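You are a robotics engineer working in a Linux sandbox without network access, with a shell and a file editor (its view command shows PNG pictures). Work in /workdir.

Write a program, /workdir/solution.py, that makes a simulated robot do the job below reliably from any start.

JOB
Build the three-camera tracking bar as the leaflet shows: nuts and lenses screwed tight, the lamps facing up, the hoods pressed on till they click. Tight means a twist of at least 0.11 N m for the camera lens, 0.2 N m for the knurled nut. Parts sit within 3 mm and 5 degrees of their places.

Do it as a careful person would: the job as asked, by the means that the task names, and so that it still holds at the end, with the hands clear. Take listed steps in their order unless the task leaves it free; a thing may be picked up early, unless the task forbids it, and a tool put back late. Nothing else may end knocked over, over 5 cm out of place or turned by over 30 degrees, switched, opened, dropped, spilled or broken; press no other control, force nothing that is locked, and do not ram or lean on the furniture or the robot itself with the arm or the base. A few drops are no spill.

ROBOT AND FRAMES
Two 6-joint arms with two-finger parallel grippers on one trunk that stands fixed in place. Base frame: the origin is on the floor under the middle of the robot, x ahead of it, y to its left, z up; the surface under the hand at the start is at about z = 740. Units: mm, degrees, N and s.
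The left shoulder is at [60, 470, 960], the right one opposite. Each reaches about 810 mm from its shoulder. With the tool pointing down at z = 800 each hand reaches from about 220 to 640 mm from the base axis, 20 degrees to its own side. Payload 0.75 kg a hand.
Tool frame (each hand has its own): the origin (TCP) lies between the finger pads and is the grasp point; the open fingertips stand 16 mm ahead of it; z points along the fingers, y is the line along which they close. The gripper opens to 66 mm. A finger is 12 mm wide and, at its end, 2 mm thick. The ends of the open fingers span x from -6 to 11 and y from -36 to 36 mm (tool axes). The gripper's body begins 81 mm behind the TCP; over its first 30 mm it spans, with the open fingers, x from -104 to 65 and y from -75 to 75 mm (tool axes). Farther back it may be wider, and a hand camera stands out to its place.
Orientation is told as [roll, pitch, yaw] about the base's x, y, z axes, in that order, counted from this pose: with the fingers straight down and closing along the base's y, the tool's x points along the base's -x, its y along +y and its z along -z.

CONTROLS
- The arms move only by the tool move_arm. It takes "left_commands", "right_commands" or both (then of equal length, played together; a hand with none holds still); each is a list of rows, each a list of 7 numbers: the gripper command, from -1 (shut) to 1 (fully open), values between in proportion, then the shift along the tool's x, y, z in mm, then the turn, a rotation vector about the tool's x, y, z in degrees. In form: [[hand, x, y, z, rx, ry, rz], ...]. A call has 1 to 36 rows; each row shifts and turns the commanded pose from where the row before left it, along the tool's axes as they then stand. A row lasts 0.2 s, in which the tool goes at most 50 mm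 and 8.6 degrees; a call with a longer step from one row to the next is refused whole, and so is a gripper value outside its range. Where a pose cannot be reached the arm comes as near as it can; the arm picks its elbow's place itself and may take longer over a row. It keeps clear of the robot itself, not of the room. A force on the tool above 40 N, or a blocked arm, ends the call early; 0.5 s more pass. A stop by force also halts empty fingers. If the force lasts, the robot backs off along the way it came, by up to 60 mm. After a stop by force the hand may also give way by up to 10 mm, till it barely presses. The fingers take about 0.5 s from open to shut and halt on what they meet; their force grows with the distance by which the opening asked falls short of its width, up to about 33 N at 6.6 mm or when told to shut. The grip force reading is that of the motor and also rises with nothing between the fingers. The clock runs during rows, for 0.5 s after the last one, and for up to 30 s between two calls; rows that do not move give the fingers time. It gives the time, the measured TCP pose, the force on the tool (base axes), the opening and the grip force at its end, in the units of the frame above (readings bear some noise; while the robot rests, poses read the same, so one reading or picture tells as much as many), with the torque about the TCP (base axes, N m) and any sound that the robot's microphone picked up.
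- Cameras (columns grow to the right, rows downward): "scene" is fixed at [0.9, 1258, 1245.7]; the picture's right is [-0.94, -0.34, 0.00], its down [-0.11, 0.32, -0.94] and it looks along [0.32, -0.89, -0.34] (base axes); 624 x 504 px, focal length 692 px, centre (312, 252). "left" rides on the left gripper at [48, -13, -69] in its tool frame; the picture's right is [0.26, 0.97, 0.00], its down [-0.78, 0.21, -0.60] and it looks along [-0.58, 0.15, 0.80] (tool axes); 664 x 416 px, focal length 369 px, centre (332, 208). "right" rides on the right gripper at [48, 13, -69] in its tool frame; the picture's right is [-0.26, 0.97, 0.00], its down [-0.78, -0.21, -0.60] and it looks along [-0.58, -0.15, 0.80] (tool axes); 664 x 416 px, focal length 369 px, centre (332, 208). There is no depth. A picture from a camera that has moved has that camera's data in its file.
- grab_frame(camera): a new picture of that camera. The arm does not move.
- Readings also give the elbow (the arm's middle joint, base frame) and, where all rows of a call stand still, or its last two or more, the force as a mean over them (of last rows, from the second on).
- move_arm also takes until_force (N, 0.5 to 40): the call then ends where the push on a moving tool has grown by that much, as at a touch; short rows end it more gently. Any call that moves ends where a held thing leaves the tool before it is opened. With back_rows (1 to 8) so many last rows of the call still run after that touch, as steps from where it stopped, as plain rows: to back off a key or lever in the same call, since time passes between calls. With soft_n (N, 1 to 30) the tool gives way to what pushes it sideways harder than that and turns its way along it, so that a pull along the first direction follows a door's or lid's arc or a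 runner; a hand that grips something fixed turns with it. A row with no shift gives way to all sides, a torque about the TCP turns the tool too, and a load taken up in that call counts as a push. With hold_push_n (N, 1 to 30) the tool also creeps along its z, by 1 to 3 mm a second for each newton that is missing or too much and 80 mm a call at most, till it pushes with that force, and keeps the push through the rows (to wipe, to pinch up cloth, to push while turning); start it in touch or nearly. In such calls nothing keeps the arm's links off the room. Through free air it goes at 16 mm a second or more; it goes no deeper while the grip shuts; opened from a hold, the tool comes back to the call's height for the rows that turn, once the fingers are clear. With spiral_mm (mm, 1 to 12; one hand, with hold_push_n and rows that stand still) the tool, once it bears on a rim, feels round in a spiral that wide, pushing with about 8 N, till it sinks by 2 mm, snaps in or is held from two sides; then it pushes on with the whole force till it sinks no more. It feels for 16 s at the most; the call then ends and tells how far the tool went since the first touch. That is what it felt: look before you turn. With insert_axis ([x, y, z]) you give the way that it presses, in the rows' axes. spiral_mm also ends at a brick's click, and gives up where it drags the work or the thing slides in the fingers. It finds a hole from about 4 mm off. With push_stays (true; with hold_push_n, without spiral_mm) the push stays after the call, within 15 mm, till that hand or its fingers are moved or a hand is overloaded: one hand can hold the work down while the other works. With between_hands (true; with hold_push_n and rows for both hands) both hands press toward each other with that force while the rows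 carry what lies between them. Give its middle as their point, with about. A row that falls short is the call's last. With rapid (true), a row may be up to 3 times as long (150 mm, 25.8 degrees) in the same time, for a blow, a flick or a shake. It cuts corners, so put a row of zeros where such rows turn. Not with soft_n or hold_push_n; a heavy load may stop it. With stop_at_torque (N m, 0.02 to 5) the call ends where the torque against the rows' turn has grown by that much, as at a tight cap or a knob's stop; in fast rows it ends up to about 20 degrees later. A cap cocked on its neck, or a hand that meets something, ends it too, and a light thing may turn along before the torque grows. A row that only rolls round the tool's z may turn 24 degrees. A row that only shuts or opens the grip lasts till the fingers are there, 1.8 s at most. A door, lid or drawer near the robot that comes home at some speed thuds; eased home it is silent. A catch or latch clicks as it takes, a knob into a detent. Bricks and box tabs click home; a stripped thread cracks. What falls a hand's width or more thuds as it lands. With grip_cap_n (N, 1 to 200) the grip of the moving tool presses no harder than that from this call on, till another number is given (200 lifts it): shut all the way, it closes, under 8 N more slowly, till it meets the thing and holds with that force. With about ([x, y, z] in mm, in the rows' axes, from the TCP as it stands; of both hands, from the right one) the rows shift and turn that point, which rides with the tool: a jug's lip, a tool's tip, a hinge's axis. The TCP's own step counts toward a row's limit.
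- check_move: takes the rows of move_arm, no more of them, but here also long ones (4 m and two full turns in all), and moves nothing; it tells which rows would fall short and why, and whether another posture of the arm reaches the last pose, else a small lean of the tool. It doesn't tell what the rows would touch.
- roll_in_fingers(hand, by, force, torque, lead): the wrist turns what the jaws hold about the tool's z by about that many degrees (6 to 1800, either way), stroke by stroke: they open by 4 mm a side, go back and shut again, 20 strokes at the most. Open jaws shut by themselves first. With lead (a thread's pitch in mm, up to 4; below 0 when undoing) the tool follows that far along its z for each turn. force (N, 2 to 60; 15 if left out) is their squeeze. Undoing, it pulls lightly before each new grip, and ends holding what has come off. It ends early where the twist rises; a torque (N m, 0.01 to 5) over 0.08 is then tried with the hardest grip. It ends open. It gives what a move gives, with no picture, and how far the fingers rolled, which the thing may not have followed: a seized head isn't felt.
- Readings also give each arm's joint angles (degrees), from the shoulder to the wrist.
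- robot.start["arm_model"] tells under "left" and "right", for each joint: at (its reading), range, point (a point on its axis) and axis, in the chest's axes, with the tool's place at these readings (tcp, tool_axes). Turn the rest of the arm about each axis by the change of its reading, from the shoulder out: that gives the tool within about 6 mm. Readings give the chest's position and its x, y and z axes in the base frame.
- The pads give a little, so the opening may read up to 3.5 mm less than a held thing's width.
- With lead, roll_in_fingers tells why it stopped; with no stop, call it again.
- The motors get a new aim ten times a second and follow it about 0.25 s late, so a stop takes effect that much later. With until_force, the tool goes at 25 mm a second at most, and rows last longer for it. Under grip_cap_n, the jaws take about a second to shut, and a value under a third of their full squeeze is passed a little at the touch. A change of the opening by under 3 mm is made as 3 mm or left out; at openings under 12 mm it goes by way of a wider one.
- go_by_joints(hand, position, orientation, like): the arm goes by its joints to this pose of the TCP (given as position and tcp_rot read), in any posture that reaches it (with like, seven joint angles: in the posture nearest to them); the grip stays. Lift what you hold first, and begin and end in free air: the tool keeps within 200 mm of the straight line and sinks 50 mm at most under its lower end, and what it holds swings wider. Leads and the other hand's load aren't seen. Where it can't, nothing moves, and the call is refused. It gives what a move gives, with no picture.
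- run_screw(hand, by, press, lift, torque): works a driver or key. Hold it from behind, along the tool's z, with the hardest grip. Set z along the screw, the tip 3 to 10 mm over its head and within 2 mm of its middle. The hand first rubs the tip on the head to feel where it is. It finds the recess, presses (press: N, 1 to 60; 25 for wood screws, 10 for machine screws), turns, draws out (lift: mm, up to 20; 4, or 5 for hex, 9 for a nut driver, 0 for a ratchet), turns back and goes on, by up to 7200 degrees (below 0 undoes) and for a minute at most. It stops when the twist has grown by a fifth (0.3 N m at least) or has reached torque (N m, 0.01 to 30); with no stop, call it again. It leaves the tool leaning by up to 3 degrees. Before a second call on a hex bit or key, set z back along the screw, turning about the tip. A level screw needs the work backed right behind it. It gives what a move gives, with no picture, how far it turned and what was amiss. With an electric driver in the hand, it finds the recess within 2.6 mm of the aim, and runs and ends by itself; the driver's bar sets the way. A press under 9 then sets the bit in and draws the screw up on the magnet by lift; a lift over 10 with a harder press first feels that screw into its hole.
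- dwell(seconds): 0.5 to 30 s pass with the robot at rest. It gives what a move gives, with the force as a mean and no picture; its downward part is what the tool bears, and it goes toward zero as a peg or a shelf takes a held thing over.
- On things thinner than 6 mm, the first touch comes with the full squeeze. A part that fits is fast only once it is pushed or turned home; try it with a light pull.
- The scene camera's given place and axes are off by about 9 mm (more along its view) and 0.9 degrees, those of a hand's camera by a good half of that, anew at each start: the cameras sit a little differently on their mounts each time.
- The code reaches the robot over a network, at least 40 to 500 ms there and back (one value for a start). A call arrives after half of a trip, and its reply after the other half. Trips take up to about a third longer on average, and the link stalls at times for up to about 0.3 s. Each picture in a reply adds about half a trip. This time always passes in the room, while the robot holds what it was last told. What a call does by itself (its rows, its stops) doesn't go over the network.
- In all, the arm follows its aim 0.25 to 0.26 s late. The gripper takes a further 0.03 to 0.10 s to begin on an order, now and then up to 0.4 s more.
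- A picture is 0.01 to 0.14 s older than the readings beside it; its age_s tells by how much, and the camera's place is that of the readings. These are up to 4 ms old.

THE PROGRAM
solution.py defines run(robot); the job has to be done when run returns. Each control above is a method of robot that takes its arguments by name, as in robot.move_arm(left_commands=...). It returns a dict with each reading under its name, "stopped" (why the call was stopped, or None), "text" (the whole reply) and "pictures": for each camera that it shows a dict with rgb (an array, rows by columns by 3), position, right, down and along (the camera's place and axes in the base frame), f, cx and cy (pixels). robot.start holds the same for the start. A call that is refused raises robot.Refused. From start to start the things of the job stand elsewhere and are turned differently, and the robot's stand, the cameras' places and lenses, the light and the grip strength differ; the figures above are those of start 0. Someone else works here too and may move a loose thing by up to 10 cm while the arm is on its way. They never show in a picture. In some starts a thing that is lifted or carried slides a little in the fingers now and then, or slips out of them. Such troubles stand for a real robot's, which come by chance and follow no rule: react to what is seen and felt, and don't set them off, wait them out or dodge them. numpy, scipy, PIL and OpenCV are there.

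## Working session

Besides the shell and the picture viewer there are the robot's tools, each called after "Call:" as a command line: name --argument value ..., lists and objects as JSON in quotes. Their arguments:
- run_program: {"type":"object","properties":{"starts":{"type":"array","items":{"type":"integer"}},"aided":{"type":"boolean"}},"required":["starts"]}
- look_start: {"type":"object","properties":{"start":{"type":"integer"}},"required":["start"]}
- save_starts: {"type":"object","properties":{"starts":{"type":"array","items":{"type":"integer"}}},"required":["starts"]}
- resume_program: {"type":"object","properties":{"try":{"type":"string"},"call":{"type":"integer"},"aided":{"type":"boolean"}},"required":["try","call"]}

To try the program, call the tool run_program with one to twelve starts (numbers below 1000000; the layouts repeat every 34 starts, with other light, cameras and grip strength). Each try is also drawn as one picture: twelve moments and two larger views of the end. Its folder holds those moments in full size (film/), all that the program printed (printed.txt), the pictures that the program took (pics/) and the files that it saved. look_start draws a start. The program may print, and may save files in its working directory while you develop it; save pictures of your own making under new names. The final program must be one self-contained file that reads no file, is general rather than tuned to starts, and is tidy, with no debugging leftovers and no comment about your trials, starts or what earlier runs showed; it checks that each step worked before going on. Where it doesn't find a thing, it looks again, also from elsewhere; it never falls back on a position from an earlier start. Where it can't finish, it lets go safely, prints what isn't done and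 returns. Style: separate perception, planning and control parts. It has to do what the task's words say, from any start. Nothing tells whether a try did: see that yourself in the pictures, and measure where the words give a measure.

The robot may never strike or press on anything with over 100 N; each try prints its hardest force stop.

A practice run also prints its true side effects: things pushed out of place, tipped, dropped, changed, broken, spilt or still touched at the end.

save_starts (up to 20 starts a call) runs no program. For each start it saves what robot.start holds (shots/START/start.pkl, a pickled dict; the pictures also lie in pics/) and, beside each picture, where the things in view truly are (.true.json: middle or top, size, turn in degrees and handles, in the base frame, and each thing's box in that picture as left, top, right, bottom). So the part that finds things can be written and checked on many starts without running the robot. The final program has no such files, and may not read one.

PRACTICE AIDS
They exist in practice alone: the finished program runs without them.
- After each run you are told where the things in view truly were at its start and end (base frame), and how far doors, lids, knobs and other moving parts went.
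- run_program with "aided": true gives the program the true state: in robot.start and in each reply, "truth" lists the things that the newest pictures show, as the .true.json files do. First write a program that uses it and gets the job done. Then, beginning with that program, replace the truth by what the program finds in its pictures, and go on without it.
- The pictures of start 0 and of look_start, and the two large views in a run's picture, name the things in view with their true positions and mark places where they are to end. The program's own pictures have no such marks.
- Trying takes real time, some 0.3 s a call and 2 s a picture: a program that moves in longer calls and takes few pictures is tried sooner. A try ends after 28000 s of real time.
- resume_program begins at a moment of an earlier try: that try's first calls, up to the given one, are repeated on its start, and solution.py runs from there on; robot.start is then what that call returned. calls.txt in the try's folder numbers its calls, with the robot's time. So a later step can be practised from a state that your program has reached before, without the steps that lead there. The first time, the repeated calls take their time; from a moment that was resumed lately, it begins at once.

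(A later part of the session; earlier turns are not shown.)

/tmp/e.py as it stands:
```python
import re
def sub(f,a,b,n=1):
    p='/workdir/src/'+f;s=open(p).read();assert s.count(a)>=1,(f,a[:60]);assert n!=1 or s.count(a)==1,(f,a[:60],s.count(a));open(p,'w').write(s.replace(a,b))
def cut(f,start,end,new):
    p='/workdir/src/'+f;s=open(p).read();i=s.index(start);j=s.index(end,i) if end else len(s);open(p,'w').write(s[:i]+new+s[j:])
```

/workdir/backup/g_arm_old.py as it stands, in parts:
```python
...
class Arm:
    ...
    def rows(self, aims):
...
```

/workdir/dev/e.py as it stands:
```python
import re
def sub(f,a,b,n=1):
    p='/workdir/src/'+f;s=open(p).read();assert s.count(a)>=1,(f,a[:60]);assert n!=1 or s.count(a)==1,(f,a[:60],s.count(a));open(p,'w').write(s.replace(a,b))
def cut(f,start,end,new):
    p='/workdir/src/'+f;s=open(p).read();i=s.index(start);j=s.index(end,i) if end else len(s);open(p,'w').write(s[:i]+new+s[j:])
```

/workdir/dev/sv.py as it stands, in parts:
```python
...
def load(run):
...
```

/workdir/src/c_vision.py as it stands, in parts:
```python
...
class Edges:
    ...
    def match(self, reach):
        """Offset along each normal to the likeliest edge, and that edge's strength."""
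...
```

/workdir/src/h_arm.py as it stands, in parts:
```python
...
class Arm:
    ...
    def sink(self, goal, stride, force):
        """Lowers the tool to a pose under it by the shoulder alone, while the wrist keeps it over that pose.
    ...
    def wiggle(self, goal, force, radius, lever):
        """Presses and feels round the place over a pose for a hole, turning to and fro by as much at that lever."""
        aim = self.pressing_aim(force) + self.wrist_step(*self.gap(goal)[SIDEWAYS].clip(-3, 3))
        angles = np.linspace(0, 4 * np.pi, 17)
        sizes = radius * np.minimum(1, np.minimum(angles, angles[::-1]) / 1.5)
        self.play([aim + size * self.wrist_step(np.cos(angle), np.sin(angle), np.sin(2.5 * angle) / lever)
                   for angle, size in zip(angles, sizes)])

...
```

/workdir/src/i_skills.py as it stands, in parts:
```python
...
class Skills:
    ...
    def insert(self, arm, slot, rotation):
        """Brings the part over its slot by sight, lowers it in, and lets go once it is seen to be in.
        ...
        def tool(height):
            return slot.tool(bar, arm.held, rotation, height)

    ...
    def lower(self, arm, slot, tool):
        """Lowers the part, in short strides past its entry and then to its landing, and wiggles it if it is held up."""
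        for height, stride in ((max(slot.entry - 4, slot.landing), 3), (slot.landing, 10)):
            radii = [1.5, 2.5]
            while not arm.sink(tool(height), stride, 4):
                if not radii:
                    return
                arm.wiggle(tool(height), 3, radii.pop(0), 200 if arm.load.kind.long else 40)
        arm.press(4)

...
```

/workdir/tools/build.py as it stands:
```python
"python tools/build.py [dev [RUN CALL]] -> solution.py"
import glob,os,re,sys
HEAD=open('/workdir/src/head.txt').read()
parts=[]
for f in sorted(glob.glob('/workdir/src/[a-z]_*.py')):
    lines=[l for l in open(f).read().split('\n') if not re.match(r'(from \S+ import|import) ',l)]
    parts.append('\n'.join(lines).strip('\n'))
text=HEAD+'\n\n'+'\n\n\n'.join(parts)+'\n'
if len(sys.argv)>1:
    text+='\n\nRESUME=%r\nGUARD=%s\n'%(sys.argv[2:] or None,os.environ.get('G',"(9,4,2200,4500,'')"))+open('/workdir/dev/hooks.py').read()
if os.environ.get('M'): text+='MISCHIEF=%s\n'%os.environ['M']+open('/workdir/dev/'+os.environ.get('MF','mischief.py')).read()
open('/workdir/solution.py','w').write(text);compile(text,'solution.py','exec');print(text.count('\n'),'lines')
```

```bash
cd /workdir && awk '/== call 36[0-9]/,0' runs/037_start121/out.txt | cut -c1-230 | tail -45
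```

```text
    look 388 r chassis s0.96 [435.   38.4 747.4] y90.8 t0.0 |T [435.0, 35.0, 770.0] y-89.0 t0 ; cover s0.83 [434.3  37.8 770.1] y90.9 t1.2 |T [435.0, 34.0, 771.0] y-89.0 t1
         rel [-0.9  0.9 13.7] tilt 1.2 yaw 0.16 T [-1.  0.] 11.0 held [12.3 -1.9 29. ] open 57.8
    look 391 r chassis s0.94 [434.9  38.4 747.5] y90.7 t0.0 |T [435.0, 35.0, 770.0] y-89.0 t0 ; cover s0.98 [433.5  39.3 789.6] y90.7 t1.3 |T [434.0, 36.0, 791.0] y-89.0 t1
         rel [ 0.8  1.7 33.1] tilt 1.3 yaw -0.06 T [1. 1.] 33.0 held [12.1 -1.1 29.5] open 57.8
      settle 3 calls [-0.3  0.   2.3]
    look 395 r chassis s0.82 [434.6  38.8 747.9] y90.8 t0.1 |T [435.0, 35.0, 770.0] y-89.0 t0 ; cover s0.94 [434.2  38.5 795.5] y91.0 t0.3 |T [435.0, 35.0, 797.0] y-89.0 t0
         rel [-0.4  0.5 38.6] tilt 0.2 yaw 0.24 T [0. 0.] 39.0 held [12.3 -1.4 29.8] open 57.8
      sink False [-0.4  0.5 38.6] [-1.4 -0.3 39.1] [-0.7  0.  39.2] F [-4.5  3.5 -1.7]
      wiggle 1.5 -> [ 1.   2.9 36.4] F [ 4.8 -4.5 -3.6]
      sink False [ 1.   2.9 36.4] [-0.3 -0.2 36.5] F [ 0.1  2.1 -1.3]
      wiggle 2.5 -> [ 1.3  1.7 33.2] F [ 4.5 -3.8 -3.4]
      sink False [ 1.3  1.7 33.2] [-0.5  0.5 33.2] F [-0.1  0.8 -1.8]
    look 402 r chassis s0.95 [434.5  38.5 747.7] y90.8 t0.1 |T [435.0, 35.0, 770.0] y-89.0 t0 ; cover s0.98 [434.6  38.3 790.1] y90.8 t0.7 |T [435.0, 35.0, 792.0] y-89.0 t1
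         rel [-0.4 -0.2 33.4] tilt 0.8 yaw -0.05 T [0. 0.] 33.0 held [12.1 -0.7 29.9] open 57.8
    look 405 r chassis s0.93 [434.8  39.1 746.9] y90.8 t0.1 |T [435.0, 35.0, 770.0] y-89.0 t0 ; cover s0.98 [435.1  37.6 801.1] y90.8 t1.3 |T [436.0, 34.0, 803.0] y-89.0 t2
         rel [-1.7 -0.4 45.2] tilt 1.3 yaw 0.00 T [-1. -1.] 42.0 held [12.1 -1.5 29.7] open 57.8
      settle 5 calls [ 1.7 -1.5 -1.7]
    look 411 r chassis s0.83 [434.6  38.6 747.5] y90.8 t0.1 |T [435.0, 35.0, 770.0] y-89.0 t0 ; cover s0.94 [436.9  37.6 791. ] y91.0 t0.5 |T [437.0, 34.0, 793.0] y-89.0 t1
         rel [-1.2 -2.3 34.5] tilt 0.5 yaw 0.15 T [-1. -2.] 34.0 held [12.3 -1.3 29.9] open 57.8
      settle 3 calls [-0.5  0.1 -0.6]
    look 415 r chassis s0.92 [434.3  39.3 748.3] y90.8 t0.1 |T [435.0, 35.0, 770.0] y-89.0 t0 ; cover s0.97 [434.2  38.6 792.9] y90.8 t0.2 |T [435.0, 35.0, 795.0] y-89.0 t1
         rel [-0.9  0.1 35.6] tilt 0.2 yaw 0.02 T [0. 0.] 36.0 held [12.2 -1.3 30. ] open 57.8
      sink False [-0.9  0.1 35.6] [-0.3 -0.2 35.7] [ 1.5  1.5 33. ] [ 2.   2.1 30.6] F [ 2.4 -2.5 -1.4]
      wiggle 1.5 -> [ 2.2  2.3 28.9] F [ 1.7 -1.9 -1.1]
      sink False [ 2.2  2.3 28.9] [ 2.2  2.3 28.8] F [-7.1  7.3  0.6]
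      wiggle 2.5 -> [ 0.9  1.1 28.3] F [ 5.8 -5.   0. ]
      sink False [ 0.9  1.1 28.3] [ 0.8  1.1 28.3] F [-0.8  1.1  1.1]
    look 423 r chassis s0.94 [434.7  38.6 747.4] y90.8 t0.1 |T [435.0, 35.0, 770.0] y-89.0 t0 ; cover s0.94 [433.1  40.7 785.6] y90.6 t0.3 |T [434.0, 37.0, 788.0] y-89.0 t1
         rel [ 2.1  1.6 29.1] tilt 0.4 yaw -0.14 T [2. 1.] 29.0 held [12.6 -1.4 29.8] open 57.8
    look 426 r chassis s0.85 [433.8  39.3 749.4] y90.7 t0.2 |T [435.0, 35.0, 770.0] y-89.0 t0 ; cover s0.97 [431.1  41.3 798.9] y90.3 t0.3 |T [432.0, 37.0, 801.0] y-90.0 t0
         rel [ 1.9  2.7 40.6] tilt 0.3 yaw -0.34 T [2. 3.] 42.0 held [12.3 -1.3 30. ] open 57.8
      settle 5 calls [-0.4  1.  -1.4]
    look 432 r chassis s0.85 [434.1  39.7 748.5] y90.8 t0.1 |T [435.0, 35.0, 770.0] y-89.0 t0 ; cover s0.94 [433.5  40.5 793.9] y90.9 t0.5 |T [434.0, 37.0, 796.0] y-89.0 t0
         rel [ 0.7  0.8 36.4] tilt 0.4 yaw 0.10 T [2. 1.] 38.0 held [12.4 -1.1 30.1] open 57.8
      sink True [ 0.7  0.8 36.4] [ 0.3 -0.1 32. ] [-0.2 -1.5 30.1] [ 0.2  0.  26.3] F [-4.   4.  -1.9]
      sink True [ 0.2  0.  26.3] [ 0.3  0.3 15.7] [-0.1 -0.3 11.5] F [-5.8  6.   1. ]
      press 4 [-0.1 -0.3 11.5] -> [-0.2 -0.2  9.3] F [-3.5  2.6  4.4]
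    look 439 r chassis s0.97 [434.6  38.4 747.6] y90.8 t0.1 |T [435.0, 35.0, 770.0] y-89.0 t0 ; cover s0.95 [434.4  39.6 766.8] y90.8 t0.5 |T [435.0, 36.0, 769.0] y-89.0 t0
         rel [ 1.2  0.3 10.2] tilt 0.5 yaw 0.02 T [ 1. -0.] 11.0 held [12.4 -1.2 30. ] open 57.8
    look 443 r chassis s0.96 [434.6  38.4 747.5] y90.8 t0.0 |T [435.0, 35.0, 770.0] y-89.0 t0 ; cover s0.95 [434.8  39.6 766.9] y90.9 t0.1 |T [435.0, 36.0, 769.0] y-89.0 t0
         rel [ 1.2 -0.1 10.4] tilt 0.1 yaw 0.05 T [ 1. -0.] 11.0
== call 443 t 970 real 1177 step cover x1 missing []
== call 443 t 970 real 1177 step nut x2 missing []
ABORT
END calls 443 t 970 real 1177
```

```bash
cd /workdir && awk '/== call 36[0-9]/,0' runs/037_start121/out.txt | cut -c1-230 | head -24; awk '$1>=383 && $1<=422' runs/037_start121/joints.txt | cut -c1-200
```

```text
== call 361 t 822 real 976 step cover x1 missing []
  MOVE left cover [520.7  78.  756.2] lean 20 twist 0 yaw -91 -> ('slot', 0) [433.6  39.6 768.2] yaw -89
    look 363 l cover s0.90 [522.6  77.1 757.2] y88.5 t0.3 |T [522.0, 74.0, 758.0] y-92.0 t0
      settle 3 calls [-0.9 -0.5  0.4]
      sink True [ 36.6 -87.1  30.2] F [-0.1  1.1  2. ]
    taken open 57.8 off [-0.5 -1.  -0.2] F [-8.   6.5  2.1]
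    look 371 r chassis s0.95 [434.6  38.6 747.8] y90.9 t0.2 |T [435.0, 35.0, 770.0] y-89.0 t0
    look 373 r chassis s0.92 [434.7  39.  747.2] y90.8 t0.0 |T [435.0, 35.0, 770.0] y-89.0 t0 ; cover s0.94 [434.8  38.5 835.1] y90.6 t0.3 |T [435.0, 35.0, 837.0] y-89.0 t1
         rel [-0.5 -0.1 78.9] tilt 0.3 yaw -0.14 T [0. 0.] 78.0 held [12.4 -1.1 29.5] open 57.8
      settle 5 calls [-0.5  0.5 -2.3]
    look 379 r chassis s0.95 [434.9  38.4 747.5] y90.7 t0.0 |T [435.0, 35.0, 770.0] y-89.0 t0 ; cover s0.98 [434.5  39.4 790.7] y90.8 t0.4 |T [435.0, 36.0, 793.0] y-89.0 t1
         rel [ 1.1  0.3 34.3] tilt 0.4 yaw 0.10 T [ 1. -0.] 33.0 held [12.3 -1.  29.7] open 57.8
      sink True [ 1.1  0.3 34.3] [-0.8 -2.3 31.8] [-0.  -0.1 27.2] F [-3.1  3.1 -1. ]
      sink True [-0.  -0.1 27.2] [-0.6 -0.4 16.9] [-1.  -0.4 13.5] [-1.  -0.3 13.3] [-0.9 -0.2 13.2] [-1.  -0.2 13.1] F [-8.6  8.6  8. ]
      press 4 [-1.  -0.2 13.1] -> [-1.1 -0.1 13. ] F [-0.2  0.8  9.3]
    look 388 r chassis s0.96 [435.   38.4 747.4] y90.8 t0.0 |T [435.0, 35.0, 770.0] y-89.0 t0 ; cover s0.83 [434.3  37.8 770.1] y90.9 t1.2 |T [435.0, 34.0, 771.0] y-89.0 t1
         rel [-0.9  0.9 13.7] tilt 1.2 yaw 0.16 T [-1.  0.] 11.0 held [12.3 -1.9 29. ] open 57.8
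    look 391 r chassis s0.94 [434.9  38.4 747.5] y90.7 t0.0 |T [435.0, 35.0, 770.0] y-89.0 t0 ; cover s0.98 [433.5  39.3 789.6] y90.7 t1.3 |T [434.0, 36.0, 791.0] y-89.0 t1
         rel [ 0.8  1.7 33.1] tilt 1.3 yaw -0.06 T [1. 1.] 33.0 held [12.1 -1.1 29.5] open 57.8
      settle 3 calls [-0.3  0.   2.3]
    look 395 r chassis s0.82 [434.6  38.8 747.9] y90.8 t0.1 |T [435.0, 35.0, 770.0] y-89.0 t0 ; cover s0.94 [434.2  38.5 795.5] y91.0 t0.3 |T [435.0, 35.0, 797.0] y-89.0 t0
         rel [-0.4  0.5 38.6] tilt 0.2 yaw 0.24 T [0. 0.] 39.0 held [12.3 -1.4 29.8] open 57.8
      sink False [-0.4  0.5 38.6] [-1.4 -0.3 39.1] [-0.7  0.  39.2] F [-4.5  3.5 -1.7]
      wiggle 1.5 -> [ 1.   2.9 36.4] F [ 4.8 -4.5 -3.6]
383 l lower.sink.ease_to               n5 q [ 44.66  47.62  71.04  18.46  47.76 -51.55] lead [ 0.04  0.85  0.06 -0.21  0.05 -0.11] p [436.5  35.6 785.6] F [-5.3  6.8  4.1] o 57.8
384 l lower.sink.ease_to               n5 q [ 44.66  47.73  70.84  18.41  47.99 -51.49] lead [-0.    1.04  0.34 -0.22 -0.12 -0.29] p [436.5  35.5 785.4] F [-3.   3.1  7.4] o 57.8
385 l lower.sink.ease_to               n5 q [ 44.57  47.87  70.61  18.63  48.31 -51.61] lead [ 0.09  1.19  0.47 -0.59 -0.07 -0.02] p [436.5  35.6 785.2] F [-8.7  8.2  7.9] o 57.8
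386 l lower.sink.ease_to               n5 q [ 44.54  48.03  70.28  18.66  48.69 -51.62] lead [ 0.03  1.29  0.66 -0.41 -0.13 -0.15] p [436.6  35.6 785.1] F [-8.6  8.6  8. ] o 57.8
387 l lower.press.ease_to              n5 q [ 44.53  48.07  70.23  18.71  48.75 -51.56] lead [ 0.    1.22  0.79 -0.25  0.06 -0.06] p [436.5  35.5 785. ] F [-0.2  0.8  9.3] o 57.8
389 l make.insert.relax                n2 q [ 44.5   48.07  70.21  18.64  48.88 -51.63] lead [ 0.03  0.    0.02  0.08 -0.12  0.07] p [436.6  36.  785. ] F [-4.7  6.2 -2.1] o 57.8
390 l make.insert.glide                n10 q [ 44.51  46.23  69.45  17.85  52.18 -50.47] lead [ 0.02 -1.74 -0.24 -0.15  0.15  0.34] p [435.1  37.1 804.9] F [ 1.5 -1.4 -9.5] o 57.8
392 l insert.align.settle              n4 q [ 44.65  45.44  69.78  17.26  51.4  -50.36] lead [ 0.52 -0.37  0.33 -0.59  0.16  0.72] p [437.5  35.8 811. ] F [ 12.  -10.3  -7.8] o 57.8
393 l insert.align.settle              n4 q [ 44.65  45.4   69.83  16.99  51.75 -49.7 ] lead [ 0.32 -0.33  0.28  0.22 -0.   -0.35] p [436.8  37.1 810.8] F [ 8.6 -6.8 -8.9] o 57.8
394 l insert.align.settle              n4 q [ 44.82  45.4   69.72  16.83  51.87 -49.42] lead [ 0.16 -0.33  0.39  0.49 -0.14 -0.73] p [435.9  36.2 811.2] F [ 4.6 -4.4 -8. ] o 57.8
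396 l lower.sink.ease_to               n3 q [ 44.83  45.32  69.81  16.95  51.51 -50.06] lead [-0.01  1.   -0.09 -0.33  0.15  0.3 ] p [436.4  35.4 811.7] F [-7.1  6.3 -2.8] o 57.8
397 l lower.sink.ease_to               n3 q [ 44.81  45.36  69.69  16.85  51.83 -49.8 ] lead [ 0.02  1.26  0.35 -0.36 -0.03  0.27] p [436.2  35.9 811.8] F [-4.5  3.5 -1.7] o 57.8
398 l insert.lower.wiggle              n17 q [ 44.88  45.37  70.16  16.88  51.9  -49.86] lead [-0.07  1.08  0.17 -0.39  0.13  0.28] p [433.5  37.4 809. ] F [ 4.8 -4.5 -3.6] o 57.8
399 l lower.sink.ease_to               n3 q [ 44.88  45.37  70.22  16.65  51.01 -49.83] lead [ 0.    1.39  0.22 -0.23  0.13  0.22] p [436.2  36.4 809.1] F [ 0.1  2.1 -1.3] o 57.8
400 l insert.lower.wiggle              n17 q [ 44.89  45.43  70.78  16.79  50.73 -50.14] lead [-0.01  1.03  0.09 -0.32  0.47  0.41] p [434.4  37.8 805.8] F [ 4.5 -3.8 -3.4] o 57.8
401 l lower.sink.ease_to               n3 q [ 44.93  45.46  70.78  16.88  50.14 -49.98] lead [-0.04  1.3   0.24 -0.08  0.02  0.03] p [435.5  36.3 805.8] F [-0.1  0.8 -1.8] o 57.8
403 l make.insert.relax                n2 q [ 44.9   45.43  71.16  17.19  49.55 -50.29] lead [ 0.03  0.04 -0.38 -0.31  0.59  0.31] p [435.5  36.1 804.7] F [  9.7 -10.1  -6.8] o 57.8
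404 l make.insert.glide                n6 q [ 44.91  44.28  70.9   16.76  50.52 -49.88] lead [ 0.02 -0.47 -0.39  0.05  0.3   0.16] p [436.5  35.7 816.7] F [ 2.2 -2.9 -9.5] o 57.8
406 l insert.align.settle              n5 q [ 44.91  44.67  69.75  16.84  51.94 -49.94] lead [-0.47  1.43 -0.22 -0.03 -0.44  0.27] p [436.1  34.5 818.2] F [-10.6   9.7  -2.2] o 57.8
407 l insert.align.settle              n5 q [ 44.74  45.26  69.67  16.85  51.03 -49.84] lead [-0.31  0.9  -0.32 -0.15  0.62  0.16] p [439.2  34.6 813.4] F [ 0.4 -0.3 -0.8] o 57.8
408 l insert.align.settle              n5 q [ 44.73  45.78  70.    16.72  51.62 -49.67] lead [-0.29  0.46  0.07 -0.02 -0.04  0.  ] p [435.6  38.3 805.9] F [ 1.6 -1.6 -1.2] o 57.8
409 l insert.align.settle              n4 q [ 44.72  46.01  70.02  16.79  51.86 -49.69] lead [-0.28  0.23  0.05  0.17 -0.68 -0.34] p [434.4  39.2 803.4] F [-6.6  5.8 -1.5] o 57.8
410 l insert.align.settle              n5 q [ 44.68  46.06  69.44  17.04  51.17 -49.96] lead [-0.22 -0.94 -0.04 -0.2   0.47  0.11] p [438.4  35.4 806.7] F [ 3.8 -4.2 -5.5] o 57.8
412 l insert.align.settle              n4 q [ 44.74  45.97  69.57  16.74  51.93 -49.91] lead [ 0.4  -0.87  0.35 -0.09 -0.17  0.33] p [436.   37.5 806.2] F [ 8.4 -7.1 -7.7] o 57.8
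413 l insert.align.settle              n4 q [ 44.9   45.94  69.56  16.52  52.08 -49.71] lead [ 0.25 -0.86  0.38  0.08 -0.27  0.14] p [434.8  37.1 806.3] F [ 6.1 -5.3 -7.1] o 57.8
414 l insert.align.settle              n4 q [ 44.9   45.44  70.16  16.66  51.16 -49.63] lead [-0.39 -0.36 -0.21  0.07  0.67  0.09] p [435.7  36.4 808.7] F [ 10.6 -11.6  -7.7] o 57.8
416 l lower.sink.ease_to               n3 q [ 44.87  45.43  70.14  16.54  51.24 -49.48] lead [ 0.03  0.94  0.02 -0.16 -0.16 -0.  ] p [436.   36.9 808.8] F [ 2.3 -2.6 -2.6] o 57.8
417 l lower.sink.ease_to               n3 q [ 44.9   45.43  70.67  16.47  51.02 -49.33] lead [-0.03  1.24 -0.34  0.08  0.17 -0.4 ] p [434.4  38.5 806. ] F [ 4.1 -3.7 -2.7] o 57.8
418 l lower.sink.ease_to               n3 q [ 44.89  45.44  71.18  16.67  50.43 -49.49] lead [ 0.01  1.53 -0.14 -0.11  0.08 -0.43] p [433.8  39.1 803.6] F [ 2.4 -2.5 -1.4] o 57.8
419 l insert.lower.wiggle              n17 q [ 44.85  45.44  71.57  16.96  49.95 -50.38] lead [ 0.04  1.09  0.25 -0.3  -0.12  0.25] p [433.5  39.3 802. ] F [ 1.7 -1.9 -1.1] o 57.8
420 l lower.sink.ease_to               n3 q [ 44.85  45.45  71.57  16.97  49.93 -50.38] lead [-0.    1.38  0.28  0.13 -0.8  -0.2 ] p [433.5  39.3 801.9] F [-7.1  7.3  0.6] o 57.8
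421 l insert.lower.wiggle              n17 q [ 44.76  45.52  71.67  17.4   49.35 -50.88] lead [ 0.08  1.03  0.54 -0.45 -0.11  0.41] p [434.6  38.4 801.3] F [ 5.8 -5.   0. ] o 57.8
422 l lower.sink.ease_to               n3 q [ 44.8   45.49  71.73  17.31  49.24 -50.79] lead [-0.04  1.34  0.18  0.13 -0.28  0.11] p [434.6  38.3 801.3] F [-0.8  1.1  1.1] o 57.8
```

```bash
cd /workdir && cat > dev/p3.py <<'EOF'
import re,glob,sys,collections
E={'camera':19.7,'cover':30,'nut':60,'lens':48,'lamp':75,'hood':54}
tot=collections.Counter();rows=collections.defaultdict(list);tries=collections.defaultdict(list)
for f in sorted(glob.glob('/workdir/runs/03[457]_*/out.txt')):
    kind=None;taken=False;n=0
    for l in open(f):
        m=re.match(r"  MOVE \w+ (\w+).*-> (\('slot'|\w+)",l)
        if m or l.startswith('=='):
            if kind and n: tries[kind].append(n)
            n=0;kind=m.group(1) if m and 'slot' in m.group(2) else None;taken=False
        if 'taken' in l: taken=True
        if kind and taken and l.startswith('      sink'):
            h=[float(x.split()[-1]) for x in re.findall(r'\[([^\]]*)\]',l.split(' F ')[0])]
            if h[0]>E[kind]+1 and 'wiggle' not in prev: n+=1;tot[kind]+=1
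            if 'False' in l and 'wiggle' not in prev: rows[kind].append((f[14:26],round(h[-1]-E[kind],1)))
        prev=l
for k in E: print(k,tot[k],dict(collections.Counter(tries[k])),sorted([r[1] for r in rows[k]]),[r[0] for r in rows[k] if r[1]>2.5])
EOF
python dev/p3.py
```

```text
camera 102 {1: 100, 2: 1} [-4.9, -4.9, -3.2, -2.5, -2.2, -2.1, -1.9, -1.7, -1.3, -1.3, -1.1, -1.1, -0.4, 0.4, 0.6, 0.7, 2.0, 3.1, 6.1, 6.4] ['035_start67/', '037_start115', '037_start122']
cover 31 {1: 19, 3: 2, 2: 1, 4: 1} [-3.3, -2.0, 0.6, 2.4, 4.0, 8.6, 9.2] ['034_start48/', '034_start50/', '037_start121']
nut 50 {1: 39, 2: 2, 4: 1, 3: 1} [-5.6, -5.5, -5.1, -4.3, -4.0, -3.1, -3.0, -2.4, -2.1, -1.2, -0.6, -0.6, 0.0, 0.2, 0.4, 0.6, 1.1, 1.5, 1.5, 1.5, 1.5, 1.7, 2.5, 3.8, 4.4, 4.6] ['034_start65/', '035_start67/', '035_start67/']
lens 61 {1: 61} [-1.5, -0.5, 0.8, 2.7, 3.2] ['035_start69/', '035_start81/']
lamp 63 {1: 50, 2: 5, 3: 1} [-27.2, -27.2, -27.1, -27.1, -26.7, -26.6, -26.4, -13.4, -13.3, -13.1, -12.7, -12.5, -11.9, -7.5, -6.8, -6.6, -5.0, -3.2, -2.8, -2.7, -0.3, 0.2, 0.2, 2.5, 2.8, 3.5] ['034_start48/', '035_start80/']
hood 57 {1: 55, 2: 1} [-5.3, -4.9, -2.8, -2.2, -0.6, -0.1, 0.4, 3.2] ['034_start65/']
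```

```bash
cd /workdir && cat > /tmp/ed.py <<'EOF'
import sys;sys.path.insert(0,'/workdir/dev')
from e import *
sub('i_skills.py','''        for height, stride in ((max(slot.entry - 4, slot.landing), 3), (slot.landing, 10)):
            radii = [1.5, 2.5]
            while not arm.sink(tool(height), stride, 4):
                if not radii:
                    return
                arm.wiggle(tool(height), 3, radii.pop(0), 200 if arm.load.kind.long else 40)
''','''        force, lever = (8, 200) if arm.load.kind.long else (4, 40)
        for height, stride in ((max(slot.entry - 4, slot.landing), 3), (slot.landing, 10)):
            radii = [1.5, 2.5]
            while not arm.sink(tool(height), stride, force):
                if not radii:
                    return
                arm.wiggle(tool(height), 3, radii.pop(0), lever)
''')
EOF
python /tmp/ed.py && rm -f STOP && mkdir -p backup/c13a && cp src/*.py src/head.txt backup/c13a/ && G="(14,9,900,2600,'nut')" MF=coverdrop.py M="{'seed':0,'drops':2,'from':0.72,'stop':0}" python tools/build.py dev
```

```text
2666 lines
```

Call:
run_program --starts '[148,149,150,151,152,153,154,155,156,157]' --aided true

```text
start 148: the program ran to its end; ended at 503 s after 244 calls; force stops 0; side effects: none; picture: runs/038_start148/film.png
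truly, at the start (base frame, mm): tracker chassis middle [430.0, -50.0, 770.0], turned -90.0 degrees; tracker cover middle [557.0, 4.0, 758.0], turned 89.0 degrees; tracker camera middle [590.0, 343.0, 758.0], turned 137.0 degrees; tracker camera middle [394.0, 274.0, 758.0], turned -159.0 degrees; tracker camera middle [339.0, 400.0, 758.0], turned -107.0 degrees; lamp ring middle [569.0, -456.0, 745.0], turned 91.0 degrees; camera lens middle [308.0, 316.0, 754.0], turned 141.0 degrees; camera lens middle [466.0, 222.0, 754.0], turned -76.0 degrees; lens hood middle [494.0, -498.0, 758.0], turned 9.0 degrees; camera lens middle [322.0, 24.0, 754.0], turned -22.0 degrees; lens hood middle [456.0, -353.0, 758.0], turned 156.0 degrees; knurled nut middle [289.0, 129.0, 748.0], turned 22.0 degrees; knurled nut middle [309.0, -89.0, 748.0], turned 4.0 degrees
truly, at the end (base frame, mm): tracker chassis middle [430.0, -50.0, 770.0], turned -90.0 degrees; tracker cover middle [429.0, -49.0, 769.0], turned 90.0 degrees; tracker camera middle [430.0, 110.0, 769.0], turned 180.0 degrees; tracker camera middle [430.0, -50.0, 769.0], turned 180.0 degrees; camera lens middle [308.0, 316.0, 754.0], turned 141.0 degrees; camera lens middle [466.0, 222.0, 754.0], turned -76.0 degrees; lens hood middle [494.0, -498.0, 758.0], turned 9.0 degrees; camera lens middle [322.0, 24.0, 754.0], turned -22.0 degrees; lens hood middle [456.0, -353.0, 758.0], turned 156.0 degrees; knurled nut middle [289.0, 129.0, 748.0], turned 22.0 degrees; knurled nut middle [309.0, -89.0, 748.0], turned 4.0 degrees; tracker leaflet middle [728.0, -53.0, 873.0], turned -83.0 degrees
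Trying anew: the held thing left the tool.
dev abort

start 149: the program ran to its end; ended at 687 s after 273 calls; force stops 0; side effects: none; picture: runs/038_start149/film.png
truly, at the start (base frame, mm): tracker chassis middle [445.0, 57.0, 770.0], turned -93.0 degrees; tracker cover middle [591.0, 77.0, 758.0], turned -97.0 degrees; tracker camera middle [311.0, 174.0, 758.0], turned 126.0 degrees; lamp ring middle [550.0, -268.0, 745.0], turned -3.0 degrees; tracker camera middle [542.0, 371.0, 758.0], turned -117.0 degrees; lamp ring middle [445.0, -355.0, 745.0], turned 73.0 degrees; tracker camera middle [431.0, 442.0, 758.0], turned 178.0 degrees; lamp ring middle [347.0, -325.0, 745.0], turned 33.0 degrees; camera lens middle [340.0, 312.0, 754.0], turned -61.0 degrees; lens hood middle [342.0, -63.0, 758.0], turned -17.0 degrees; camera lens middle [496.0, 509.0, 754.0], turned 143.0 degrees; lens hood middle [402.0, -242.0, 758.0], turned -96.0 degrees; camera lens middle [538.0, 447.0, 754.0], turned 38.0 degrees; lens hood middle [669.0, -384.0, 758.0], turned -29.0 degrees; knurled nut middle [460.0, 344.0, 748.0], turned -64.0 degrees; knurled nut middle [362.0, -163.0, 748.0], turned 171.0 degrees
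truly, at the end (base frame, mm): tracker chassis middle [425.0, 44.0, 770.0], turned -86.0 degrees; tracker cover middle [591.0, 77.0, 758.0], turned -97.0 degrees; tracker camera middle [438.0, -115.0, 769.0], turned 94.0 degrees; lamp ring middle [550.0, -268.0, 745.0], turned -3.0 degrees; tracker camera middle [413.0, 204.0, 769.0], turned 4.0 degrees; lamp ring middle [445.0, -355.0, 745.0], turned 73.0 degrees; tracker camera middle [389.0, 401.0, 758.0], turned -150.0 degrees; lamp ring middle [347.0, -325.0, 745.0], turned 33.0 degrees; camera lens middle [340.0, 312.0, 754.0], turned -61.0 degrees; lens hood middle [538.0, -359.0, 758.0], turned -59.0 degrees; camera lens middle [496.0, 509.0, 754.0], turned 143.0 degrees; lens hood middle [402.0, -242.0, 758.0], turned -96.0 degrees; camera lens middle [538.0, 447.0, 754.0], turned 38.0 degrees; lens hood middle [669.0, -384.0, 758.0], turned -29.0 degrees; knurled nut middle [461.0, 346.0, 748.0], turned -62.0 degrees; knurled nut middle [404.0, -420.0, 748.0], turned 127.0 degrees
Trying anew: stopped in row 24 (left hand): the held thing left the tool; the commanded pose is now the measured one.
While getting the left hand clear: the camera has slipped out of the fingers.
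Trying anew: the camera is not seen where it should be.
Trying anew: the chassis is not seen where it should be.
Trying anew: the camera lies otherwise than planned for.
Trying anew: the camera lies otherwise than planned for.
Trying anew: the camera lies otherwise than planned for.
Trying anew: the camera lies otherwise than planned for.
Trying anew: the camera lies otherwise than planned for.
Trying anew: the camera lies otherwise than planned for.
Trying anew: the camera lies otherwise than planned for.
Trying anew: the camera lies otherwise than planned for.
Trying anew: the camera lies otherwise than planned for.
dev abort

start 150: the program crashed; ended at 353 s after 137 calls; force stops 0; side effects: none; picture: runs/038_start150/film.png
truly, at the start (base frame, mm): tracker chassis middle [556.0, -36.0, 770.0], turned -88.0 degrees; tracker cover middle [678.0, -98.0, 758.0], turned -90.0 degrees; tracker camera middle [399.0, -64.0, 758.0], turned 125.0 degrees; lamp ring middle [417.0, -515.0, 745.0], turned -50.0 degrees; tracker camera middle [478.0, -16.0, 758.0], turned -168.0 degrees; lamp ring middle [557.0, -311.0, 745.0], turned -99.0 degrees; tracker camera middle [462.0, 206.0, 758.0], turned 107.0 degrees; lamp ring middle [457.0, -246.0, 745.0], turned -14.0 degrees; camera lens middle [735.0, 409.0, 754.0], turned -158.0 degrees; lens hood middle [400.0, -393.0, 758.0], turned 89.0 degrees; camera lens middle [386.0, 174.0, 754.0], turned -167.0 degrees; lens hood middle [526.0, -421.0, 758.0], turned 110.0 degrees; camera lens middle [488.0, 316.0, 754.0], turned -106.0 degrees; lens hood middle [431.0, -151.0, 758.0], turned -99.0 degrees; knurled nut middle [439.0, 84.0, 748.0], turned -38.0 degrees; knurled nut middle [371.0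, 112.0, 748.0], turned 108.0 degrees
truly, at the end (base frame, mm): tracker chassis middle [468.0, 38.0, 770.0], turned -101.0 degrees; tracker cover middle [678.0, -98.0, 758.0], turned -90.0 degrees; tracker camera middle [601.0, -382.0, 758.0], turned 89.0 degrees; tracker camera middle [615.0, -460.0, 758.0], turned -180.0 degrees; lamp ring middle [557.0, -311.0, 745.0], turned -99.0 degrees; tracker camera middle [573.0, 317.0, 758.0], turned 160.0 degrees; lamp ring middle [457.0, -246.0, 745.0], turned -14.0 degrees; camera lens middle [735.0, 409.0, 754.0], turned -158.0 degrees; lens hood middle [400.0, -393.0, 758.0], turned 89.0 degrees; camera lens middle [512.0, 399.0, 757.0], turned 136.0 degrees; lens hood middle [526.0, -421.0, 758.0], turned 110.0 degrees; camera lens middle [488.0, 316.0, 754.0], turned -106.0 degrees; lens hood middle [482.0, -342.0, 758.0], turned -124.0 degrees; knurled nut middle [419.0, 359.0, 748.0], turned -13.0 degrees; knurled nut middle [371.0, 112.0, 748.0], turned 108.0 degrees; tracker leaflet middle [858.0, -135.0, 873.0], turned -99.0 degrees
Traceback (most recent call last):
  File "solution.py", line 2626, in run
    _run(robot)
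    ~~~~^^^^^^^
  File "solution.py", line 2484, in run
    job.build()
    ~~~~~~~~~^^
  File "solution.py", line 2400, in build
    moves += self.advance(self.world.open_slots)
             ~~~~~~~~~~~~^^^^^^^^^^^^^^^^^^^^^^^
  File "solution.py", line 2665, in _a
    return _advance(job,slots)
  File "solution.py", line 2530, in new
    r=old(s,*a,**k)
  File "solution.py", line 2434, in advance
    self.make(planner.dragging(bar, goal))
    ~~~~~~~~~^^^^^^^^^^^^^^^^^^^^^^^^^^^^^
  File "solution.py", line 2457, in make
    self.planner.used_spots.append(move.grasp.thing.middle)
                                   ^^^^^^^^^^^^^^^^^^^^^^^
  File "solution.py", line 984, in middle
    return carry(self.pose, self.kind.height / 2 * Z)
  File "solution.py", line 93, in carry
    return np.asarray(points, float) @ pose[:3, :3].T + pose[:3, 3]
                                       ~~~~^^^^^^^^
TypeError: 'NoneType' object is not subscriptable

start 151: the program ran to its end; ended at 498 s after 246 calls; force stops 0; side effects: none; picture: runs/038_start151/film.png
truly, at the start (base frame, mm): tracker chassis middle [472.0, -40.0, 770.0], turned -90.0 degrees; tracker cover middle [604.0, 7.0, 758.0], turned -103.0 degrees; tracker camera middle [671.0, 370.0, 758.0], turned 55.0 degrees; lamp ring middle [423.0, -391.0, 745.0], turned -13.0 degrees; tracker camera middle [526.0, 354.0, 758.0], turned -149.0 degrees; lamp ring middle [383.0, -319.0, 745.0], turned -105.0 degrees; tracker camera middle [518.0, 264.0, 758.0], turned -89.0 degrees; lamp ring middle [670.0, -275.0, 745.0], turned -41.0 degrees; camera lens middle [358.0, 107.0, 754.0], turned 25.0 degrees; lens hood middle [587.0, -364.0, 758.0], turned -126.0 degrees; camera lens middle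 [404.0, 219.0, 754.0], turned 61.0 degrees; lens hood middle [354.0, -215.0, 758.0], turned -125.0 degrees; camera lens middle [401.0, 301.0, 754.0], turned -23.0 degrees; lens hood middle [514.0, -480.0, 758.0], turned -159.0 degrees; knurled nut middle [371.0, -60.0, 748.0], turned -177.0 degrees; knurled nut middle [374.0, -105.0, 748.0], turned -173.0 degrees
truly, at the end (base frame, mm): tracker chassis middle [434.0, -37.0, 770.0], turned -90.0 degrees; tracker cover middle [434.0, -38.0, 769.0], turned -89.0 degrees; tracker camera middle [433.0, 123.0, 769.0], turned 91.0 degrees; lamp ring middle [423.0, -391.0, 745.0], turned -13.0 degrees; tracker camera middle [434.0, -37.0, 769.0], turned 91.0 degrees; lamp ring middle [383.0, -319.0, 745.0], turned -105.0 degrees; tracker camera middle [435.0, -197.0, 769.0], turned -180.0 degrees; lamp ring middle [670.0, -275.0, 745.0], turned -41.0 degrees; camera lens middle [358.0, 107.0, 754.0], turned 25.0 degrees; lens hood middle [587.0, -364.0, 758.0], turned -126.0 degrees; camera lens middle [404.0, 219.0, 754.0], turned 61.0 degrees; lens hood middle [354.0, -215.0, 758.0], turned -125.0 degrees; camera lens middle [401.0, 301.0, 754.0], turned -23.0 degrees; lens hood middle [514.0, -480.0, 758.0], turned -159.0 degrees; knurled nut middle [371.0, -60.0, 748.0], turned -177.0 degrees; knurled nut middle [374.0, -105.0, 748.0], turned -173.0 degrees
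Trying anew: the held thing left the tool.
dev abort

start 152: the program ran to its end; ended at 505 s after 227 calls; force stops 0; side effects: none; picture: runs/038_start152/film.png
truly, at the start (base frame, mm): tracker chassis middle [434.0, -45.0, 770.0], turned -87.0 degrees; tracker cover middle [636.0, -110.0, 758.0], turned -84.0 degrees; tracker camera middle [471.0, 370.0, 758.0], turned 128.0 degrees; lamp ring middle [748.0, -328.0, 745.0], turned -110.0 degrees; tracker camera middle [321.0, 203.0, 758.0], turned -86.0 degrees; lamp ring middle [334.0, -256.0, 745.0], turned -37.0 degrees; tracker camera middle [311.0, 344.0, 758.0], turned -79.0 degrees; lamp ring middle [686.0, -422.0, 745.0], turned 110.0 degrees; camera lens middle [536.0, 293.0, 754.0], turned 25.0 degrees; lens hood middle [485.0, -367.0, 758.0], turned 113.0 degrees; camera lens middle [393.0, 292.0, 754.0], turned 89.0 degrees; lens hood middle [457.0, -493.0, 758.0], turned -27.0 degrees; camera lens middle [322.0, 47.0, 754.0], turned 164.0 degrees; lens hood middle [575.0, -370.0, 758.0], turned 12.0 degrees; knurled nut middle [349.0, -25.0, 748.0], turned 12.0 degrees; knurled nut middle [550.0, -27.0, 748.0], turned -27.0 degrees
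truly, at the end (base frame, mm): tracker chassis middle [434.0, -45.0, 770.0], turned -87.0 degrees; tracker cover middle [450.0, -50.0, 786.0], turned -86.0 degrees; tracker camera middle [426.0, 114.0, 769.0], turned -177.0 degrees; lamp ring middle [748.0, -328.0, 745.0], turned -110.0 degrees; tracker camera middle [443.0, -205.0, 769.0], turned -87.0 degrees; lamp ring middle [334.0, -256.0, 745.0], turned -37.0 degrees; tracker camera middle [434.0, -45.0, 769.0], turned -177.0 degrees; lamp ring middle [686.0, -422.0, 745.0], turned 110.0 degrees; camera lens middle [536.0, 293.0, 754.0], turned 25.0 degrees; lens hood middle [485.0, -367.0, 758.0], turned 113.0 degrees; camera lens middle [393.0, 292.0, 754.0], turned 89.0 degrees; lens hood middle [457.0, -493.0, 758.0], turned -27.0 degrees; camera lens middle [322.0, 47.0, 754.0], turned 164.0 degrees; lens hood middle [575.0, -370.0, 758.0], turned 12.0 degrees; knurled nut middle [395.0, -317.0, 748.0], turned -73.0 degrees
Trying anew: the held thing left the tool.
Giving up: no part can be taken as the things lie.
Not fitted: cover, nut, nut, lens, lens, lens, lamp ring, lamp ring, lamp ring, hood, hood, hood.

start 153: the program ran to its end; ended at 514 s after 291 calls; force stops 0; side effects: none; picture: runs/038_start153/film.png
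truly, at the start (base frame, mm): tracker chassis middle [448.0, -53.0, 770.0], turned -98.0 degrees; tracker cover middle [586.0, -116.0, 758.0], turned -93.0 degrees; tracker camera middle [278.0, -50.0, 758.0], turned -13.0 degrees; lamp ring middle [299.0, -292.0, 745.0], turned 155.0 degrees; tracker camera middle [643.0, 351.0, 758.0], turned -5.0 degrees; lamp ring middle [514.0, -407.0, 745.0], turned 26.0 degrees; tracker camera middle [316.0, 36.0, 758.0], turned 151.0 degrees; lamp ring middle [413.0, -517.0, 745.0], turned -51.0 degrees; camera lens middle [326.0, 131.0, 754.0], turned 40.0 degrees; lens hood middle [394.0, -325.0, 758.0], turned -165.0 degrees; camera lens middle [686.0, 221.0, 754.0], turned -88.0 degrees; lens hood middle [322.0, -203.0, 758.0], turned -143.0 degrees; camera lens middle [602.0, 283.0, 754.0], turned -114.0 degrees; lens hood middle [347.0, -426.0, 758.0], turned 16.0 degrees; knurled nut middle [451.0, 299.0, 748.0], turned -169.0 degrees; knurled nut middle [343.0, -34.0, 748.0], turned 31.0 degrees
truly, at the end (base frame, mm): tracker chassis middle [429.0, -41.0, 770.0], turned -91.0 degrees; tracker cover middle [429.0, -42.0, 769.0], turned -92.0 degrees; lamp ring middle [299.0, -292.0, 745.0], turned 155.0 degrees; tracker camera middle [429.0, -41.0, 769.0], turned -91.0 degrees; tracker camera middle [433.0, 119.0, 769.0], turned 178.0 degrees; lamp ring middle [413.0, -517.0, 745.0], turned -51.0 degrees; camera lens middle [326.0, 131.0, 754.0], turned 40.0 degrees; lens hood middle [394.0, -325.0, 758.0], turned -165.0 degrees; camera lens middle [686.0, 221.0, 754.0], turned -88.0 degrees; lens hood middle [322.0, -203.0, 758.0], turned -143.0 degrees; camera lens middle [602.0, 283.0, 754.0], turned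 -114.0 degrees; lens hood middle [347.0, -426.0, 758.0], turned 16.0 degrees; knurled nut middle [451.0, 299.0, 748.0], turned -169.0 degrees; knurled nut middle [343.0, -34.0, 748.0], turned 31.0 degrees; tracker leaflet middle [776.0, -79.0, 873.0], turned -85.0 degrees
Trying anew: the held thing left the tool.
dev abort

start 154: the program ran to its end; ended at 505 s after 254 calls; force stops 0; side effects: none; picture: runs/038_start154/film.png
truly, at the start (base frame, mm): tracker chassis middle [505.0, 40.0, 770.0], turned -90.0 degrees; tracker cover middle [628.0, 19.0, 758.0], turned -94.0 degrees; tracker camera middle [372.0, 320.0, 758.0], turned -68.0 degrees; lamp ring middle [586.0, -262.0, 745.0], turned 119.0 degrees; tracker camera middle [391.0, 213.0, 758.0], turned 103.0 degrees; lamp ring middle [628.0, -334.0, 745.0], turned -65.0 degrees; tracker camera middle [591.0, 316.0, 758.0], turned -125.0 degrees; lamp ring middle [517.0, -446.0, 745.0], turned 69.0 degrees; camera lens middle [651.0, 414.0, 754.0], turned -19.0 degrees; lens hood middle [361.0, -130.0, 758.0], turned 178.0 degrees; camera lens middle [721.0, 299.0, 754.0], turned -80.0 degrees; lens hood middle [342.0, -208.0, 758.0], turned 8.0 degrees; camera lens middle [549.0, 410.0, 754.0], turned -94.0 degrees; lens hood middle [400.0, -419.0, 758.0], turned 11.0 degrees; knurled nut middle [319.0, -25.0, 748.0], turned 99.0 degrees; knurled nut middle [446.0, -227.0, 748.0], turned -114.0 degrees
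truly, at the end (base frame, mm): tracker chassis middle [438.0, 36.0, 770.0], turned -91.0 degrees; tracker cover middle [437.0, 37.0, 769.0], turned -91.0 degrees; tracker camera middle [435.0, -124.0, 769.0], turned -91.0 degrees; lamp ring middle [586.0, -262.0, 745.0], turned 119.0 degrees; tracker camera middle [441.0, 196.0, 769.0], turned 179.0 degrees; lamp ring middle [628.0, -334.0, 745.0], turned -65.0 degrees; tracker camera middle [438.0, 35.0, 769.0], turned -91.0 degrees; lamp ring middle [517.0, -446.0, 745.0], turned 69.0 degrees; camera lens middle [651.0, 414.0, 754.0], turned -19.0 degrees; lens hood middle [361.0, -130.0, 758.0], turned 178.0 degrees; camera lens middle [721.0, 299.0, 754.0], turned -80.0 degrees; lens hood middle [342.0, -208.0, 758.0], turned 8.0 degrees; camera lens middle [549.0, 410.0, 754.0], turned -94.0 degrees; lens hood middle [400.0, -419.0, 758.0], turned 11.0 degrees; knurled nut middle [319.0, -25.0, 748.0], turned 99.0 degrees; knurled nut middle [446.0, -227.0, 748.0], turned -114.0 degrees
Trying anew: the held thing left the tool.
dev abort

start 155: the program ran to its end; ended at 764 s after 370 calls; force stops 0; side effects: none; picture: runs/038_start155/film.png
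truly, at the start (base frame, mm): tracker chassis middle [498.0, 74.0, 770.0], turned -92.0 degrees; tracker cover middle [631.0, 100.0, 758.0], turned -95.0 degrees; tracker camera middle [539.0, 443.0, 758.0], turned 122.0 degrees; lamp ring middle [428.0, -360.0, 745.0], turned 81.0 degrees; tracker camera middle [456.0, 345.0, 758.0], turned -58.0 degrees; lamp ring middle [404.0, 116.0, 745.0], turned -141.0 degrees; tracker camera middle [318.0, 208.0, 758.0], turned 100.0 degrees; lamp ring middle [396.0, -151.0, 745.0], turned 60.0 degrees; camera lens middle [418.0, 234.0, 754.0], turned -91.0 degrees; lens hood middle [397.0, -230.0, 758.0], turned 178.0 degrees; camera lens middle [343.0, 283.0, 754.0], turned 90.0 degrees; lens hood middle [710.0, -359.0, 758.0], turned 95.0 degrees; camera lens middle [649.0, 393.0, 754.0], turned -138.0 degrees; lens hood middle [557.0, -318.0, 758.0], turned -171.0 degrees; knurled nut middle [416.0, 184.0, 748.0], turned -169.0 degrees; knurled nut middle [387.0, -86.0, 748.0], turned -103.0 degrees
truly, at the end (base frame, mm): 
Trying anew: the held thing left the tool.
Trying anew: the held thing left the tool.
Trying anew: the cover lies otherwise than planned for.
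Trying anew: the fingers did not close on the cover as they should.
Trying anew: the fingers did not close on the cover as they should.
Trying anew: the fingers did not close on the cover as they should.
Trying anew: the fingers did not close on the cover as they should.
Trying anew: the fingers did not close on the cover as they should.
Trying anew: the fingers did not close on the cover as they should.
dev abort

start 156: the program crashed; ended at 374 s after 180 calls; force stops 0; side effects: tr cover is still touched; picture: runs/038_start156/film.png
truly, at the start (base frame, mm): tracker chassis middle [449.0, 9.0, 770.0], turned -92.0 degrees; tracker cover middle [566.0, 7.0, 758.0], turned -86.0 degrees; tracker camera middle [340.0, -39.0, 758.0], turned 49.0 degrees; lamp ring middle [383.0, -417.0, 745.0], turned -87.0 degrees; tracker camera middle [367.0, 275.0, 758.0], turned 97.0 degrees; lamp ring middle [473.0, -310.0, 745.0], turned 134.0 degrees; tracker camera middle [355.0, 393.0, 758.0], turned -4.0 degrees; lamp ring middle [372.0, -298.0, 745.0], turned 55.0 degrees; camera lens middle [363.0, 182.0, 754.0], turned -91.0 degrees; lens hood middle [579.0, -396.0, 758.0], turned -128.0 degrees; camera lens middle [350.0, 463.0, 754.0], turned 157.0 degrees; lens hood middle [329.0, -120.0, 758.0], turned 79.0 degrees; camera lens middle [500.0, 397.0, 754.0], turned 11.0 degrees; lens hood middle [594.0, -302.0, 758.0], turned -107.0 degrees; knurled nut middle [356.0, 122.0, 748.0], turned 56.0 degrees; knurled nut middle [314.0, -228.0, 748.0], turned -70.0 degrees
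truly, at the end (base frame, mm): tracker chassis middle [439.0, 42.0, 770.0], turned -92.0 degrees; tracker cover middle [441.0, 45.0, 804.0], turned -92.0 degrees; tracker camera middle [435.0, -118.0, 769.0], turned -1.0 degrees; lamp ring middle [383.0, -417.0, 745.0], turned -87.0 degrees; tracker camera middle [439.0, 41.0, 769.0], turned 89.0 degrees; lamp ring middle [473.0, -310.0, 745.0], turned 134.0 degrees; tracker camera middle [443.0, 201.0, 769.0], turned -2.0 degrees; lamp ring middle [372.0, -298.0, 745.0], turned 55.0 degrees; camera lens middle [363.0, 182.0, 754.0], turned -91.0 degrees; lens hood middle [579.0, -396.0, 758.0], turned -128.0 degrees; camera lens middle [350.0, 463.0, 754.0], turned 157.0 degrees; lens hood middle [329.0, -120.0, 758.0], turned 79.0 degrees; camera lens middle [500.0, 397.0, 754.0], turned 11.0 degrees; lens hood middle [594.0, -302.0, 758.0], turned -107.0 degrees; knurled nut middle [356.0, 122.0, 748.0], turned 56.0 degrees; knurled nut middle [314.0, -228.0, 748.0], turned -70.0 degrees
Trying anew: the held thing left the tool.
Traceback (most recent call last):
  File "solution.py", line 2626, in run
    _run(robot)
    ~~~~^^^^^^^
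  File "solution.py", line 2484, in run
    job.build()
    ~~~~~~~~~^^
  File "solution.py", line 2400, in build
    moves += self.advance(self.world.open_slots)
             ~~~~~~~~~~~~^^^^^^^^^^^^^^^^^^^^^^^
  File "solution.py", line 2665, in _a
    return _advance(job,slots)
  File "solution.py", line 2530, in new
    r=old(s,*a,**k)
  File "solution.py", line 2436, in advance
    self.make(planner.fetching(slots))
    ~~~~~~~~~^^^^^^^^^^^^^^^^^^^^^^^^^
  File "solution.py", line 2455, in make
    self.skills.make(move)
    ~~~~~~~~~~~~~~~~^^^^^^
  File "solution.py", line 2530, in new
    r=old(s,*a,**k)
  File "solution.py", line 2125, in make
    return self.insert(arm, move.slot, move.tool[:3, :3])
           ~~~~~~~~~~~^^^^^^^^^^^^^^^^^^^^^^^^^^^^^^^^^^^
  File "solution.py", line 2170, in insert
    self.go(watcher, self.planner.watching_view(watcher))
                     ~~~~~~~~~~~~~~~~~~~~~~~~~~^^^^^^^^^
  File "solution.py", line 1726, in watching_view
    target = self.world.bar.pose[:3, 3] + (0, 90 * arm.sign, 35)
             ~~~~~~~~~~~~~~~~~~~^^^^^^^
TypeError: 'NoneType' object is not subscriptable

start 157: the program ran to its end; ended at 506 s after 246 calls; force stops 0; side effects: none; picture: runs/038_start157/film.png
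truly, at the start (base frame, mm): tracker chassis middle [485.0, -5.0, 770.0], turned -94.0 degrees; tracker cover middle [628.0, 78.0, 758.0], turned -101.0 degrees; tracker camera middle [348.0, 51.0, 758.0], turned -83.0 degrees; lamp ring middle [366.0, -364.0, 745.0], turned 76.0 degrees; tracker camera middle [504.0, 251.0, 758.0], turned -106.0 degrees; lamp ring middle [362.0, -22.0, 745.0], turned -86.0 degrees; tracker camera middle [325.0, 486.0, 758.0], turned 60.0 degrees; lamp ring middle [652.0, -245.0, 745.0], turned -69.0 degrees; camera lens middle [384.0, 493.0, 754.0], turned 114.0 degrees; lens hood middle [635.0, -383.0, 758.0], turned -122.0 degrees; camera lens middle [342.0, 165.0, 754.0], turned 73.0 degrees; lens hood middle [367.0, -257.0, 758.0], turned -130.0 degrees; camera lens middle [531.0, 475.0, 754.0], turned 40.0 degrees; lens hood middle [465.0, -394.0, 758.0], turned -108.0 degrees; knurled nut middle [543.0, 362.0, 748.0], turned 34.0 degrees; knurled nut middle [396.0, -103.0, 748.0], turned 88.0 degrees
truly, at the end (base frame, mm): tracker chassis middle [438.0, -40.0, 770.0], turned -90.0 degrees; tracker cover middle [570.0, 2.0, 758.0], turned -93.0 degrees; tracker camera middle [437.0, -200.0, 769.0], turned 180.0 degrees; lamp ring middle [366.0, -364.0, 745.0], turned 76.0 degrees; tracker camera middle [437.0, -40.0, 769.0], turned 180.0 degrees; lamp ring middle [362.0, -22.0, 745.0], turned -86.0 degrees; tracker camera middle [438.0, 120.0, 769.0], turned 89.0 degrees; lamp ring middle [652.0, -245.0, 745.0], turned -69.0 degrees; camera lens middle [384.0, 493.0, 754.0], turned 114.0 degrees; lens hood middle [635.0, -383.0, 758.0], turned -122.0 degrees; camera lens middle [342.0, 165.0, 754.0], turned 73.0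 degrees; lens hood middle [543.0, -320.0, 758.0], turned -140.0 degrees; camera lens middle [531.0, 475.0, 754.0], turned 40.0 degrees; lens hood middle [465.0, -394.0, 758.0], turned -108.0 degrees; knurled nut middle [543.0, 362.0, 748.0], turned 34.0 degrees; knurled nut middle [393.0, -439.0, 748.0], turned 44.0 degrees
Trying anew: the held thing left the tool.
Trying anew: the held thing left the tool.
dev abort
```

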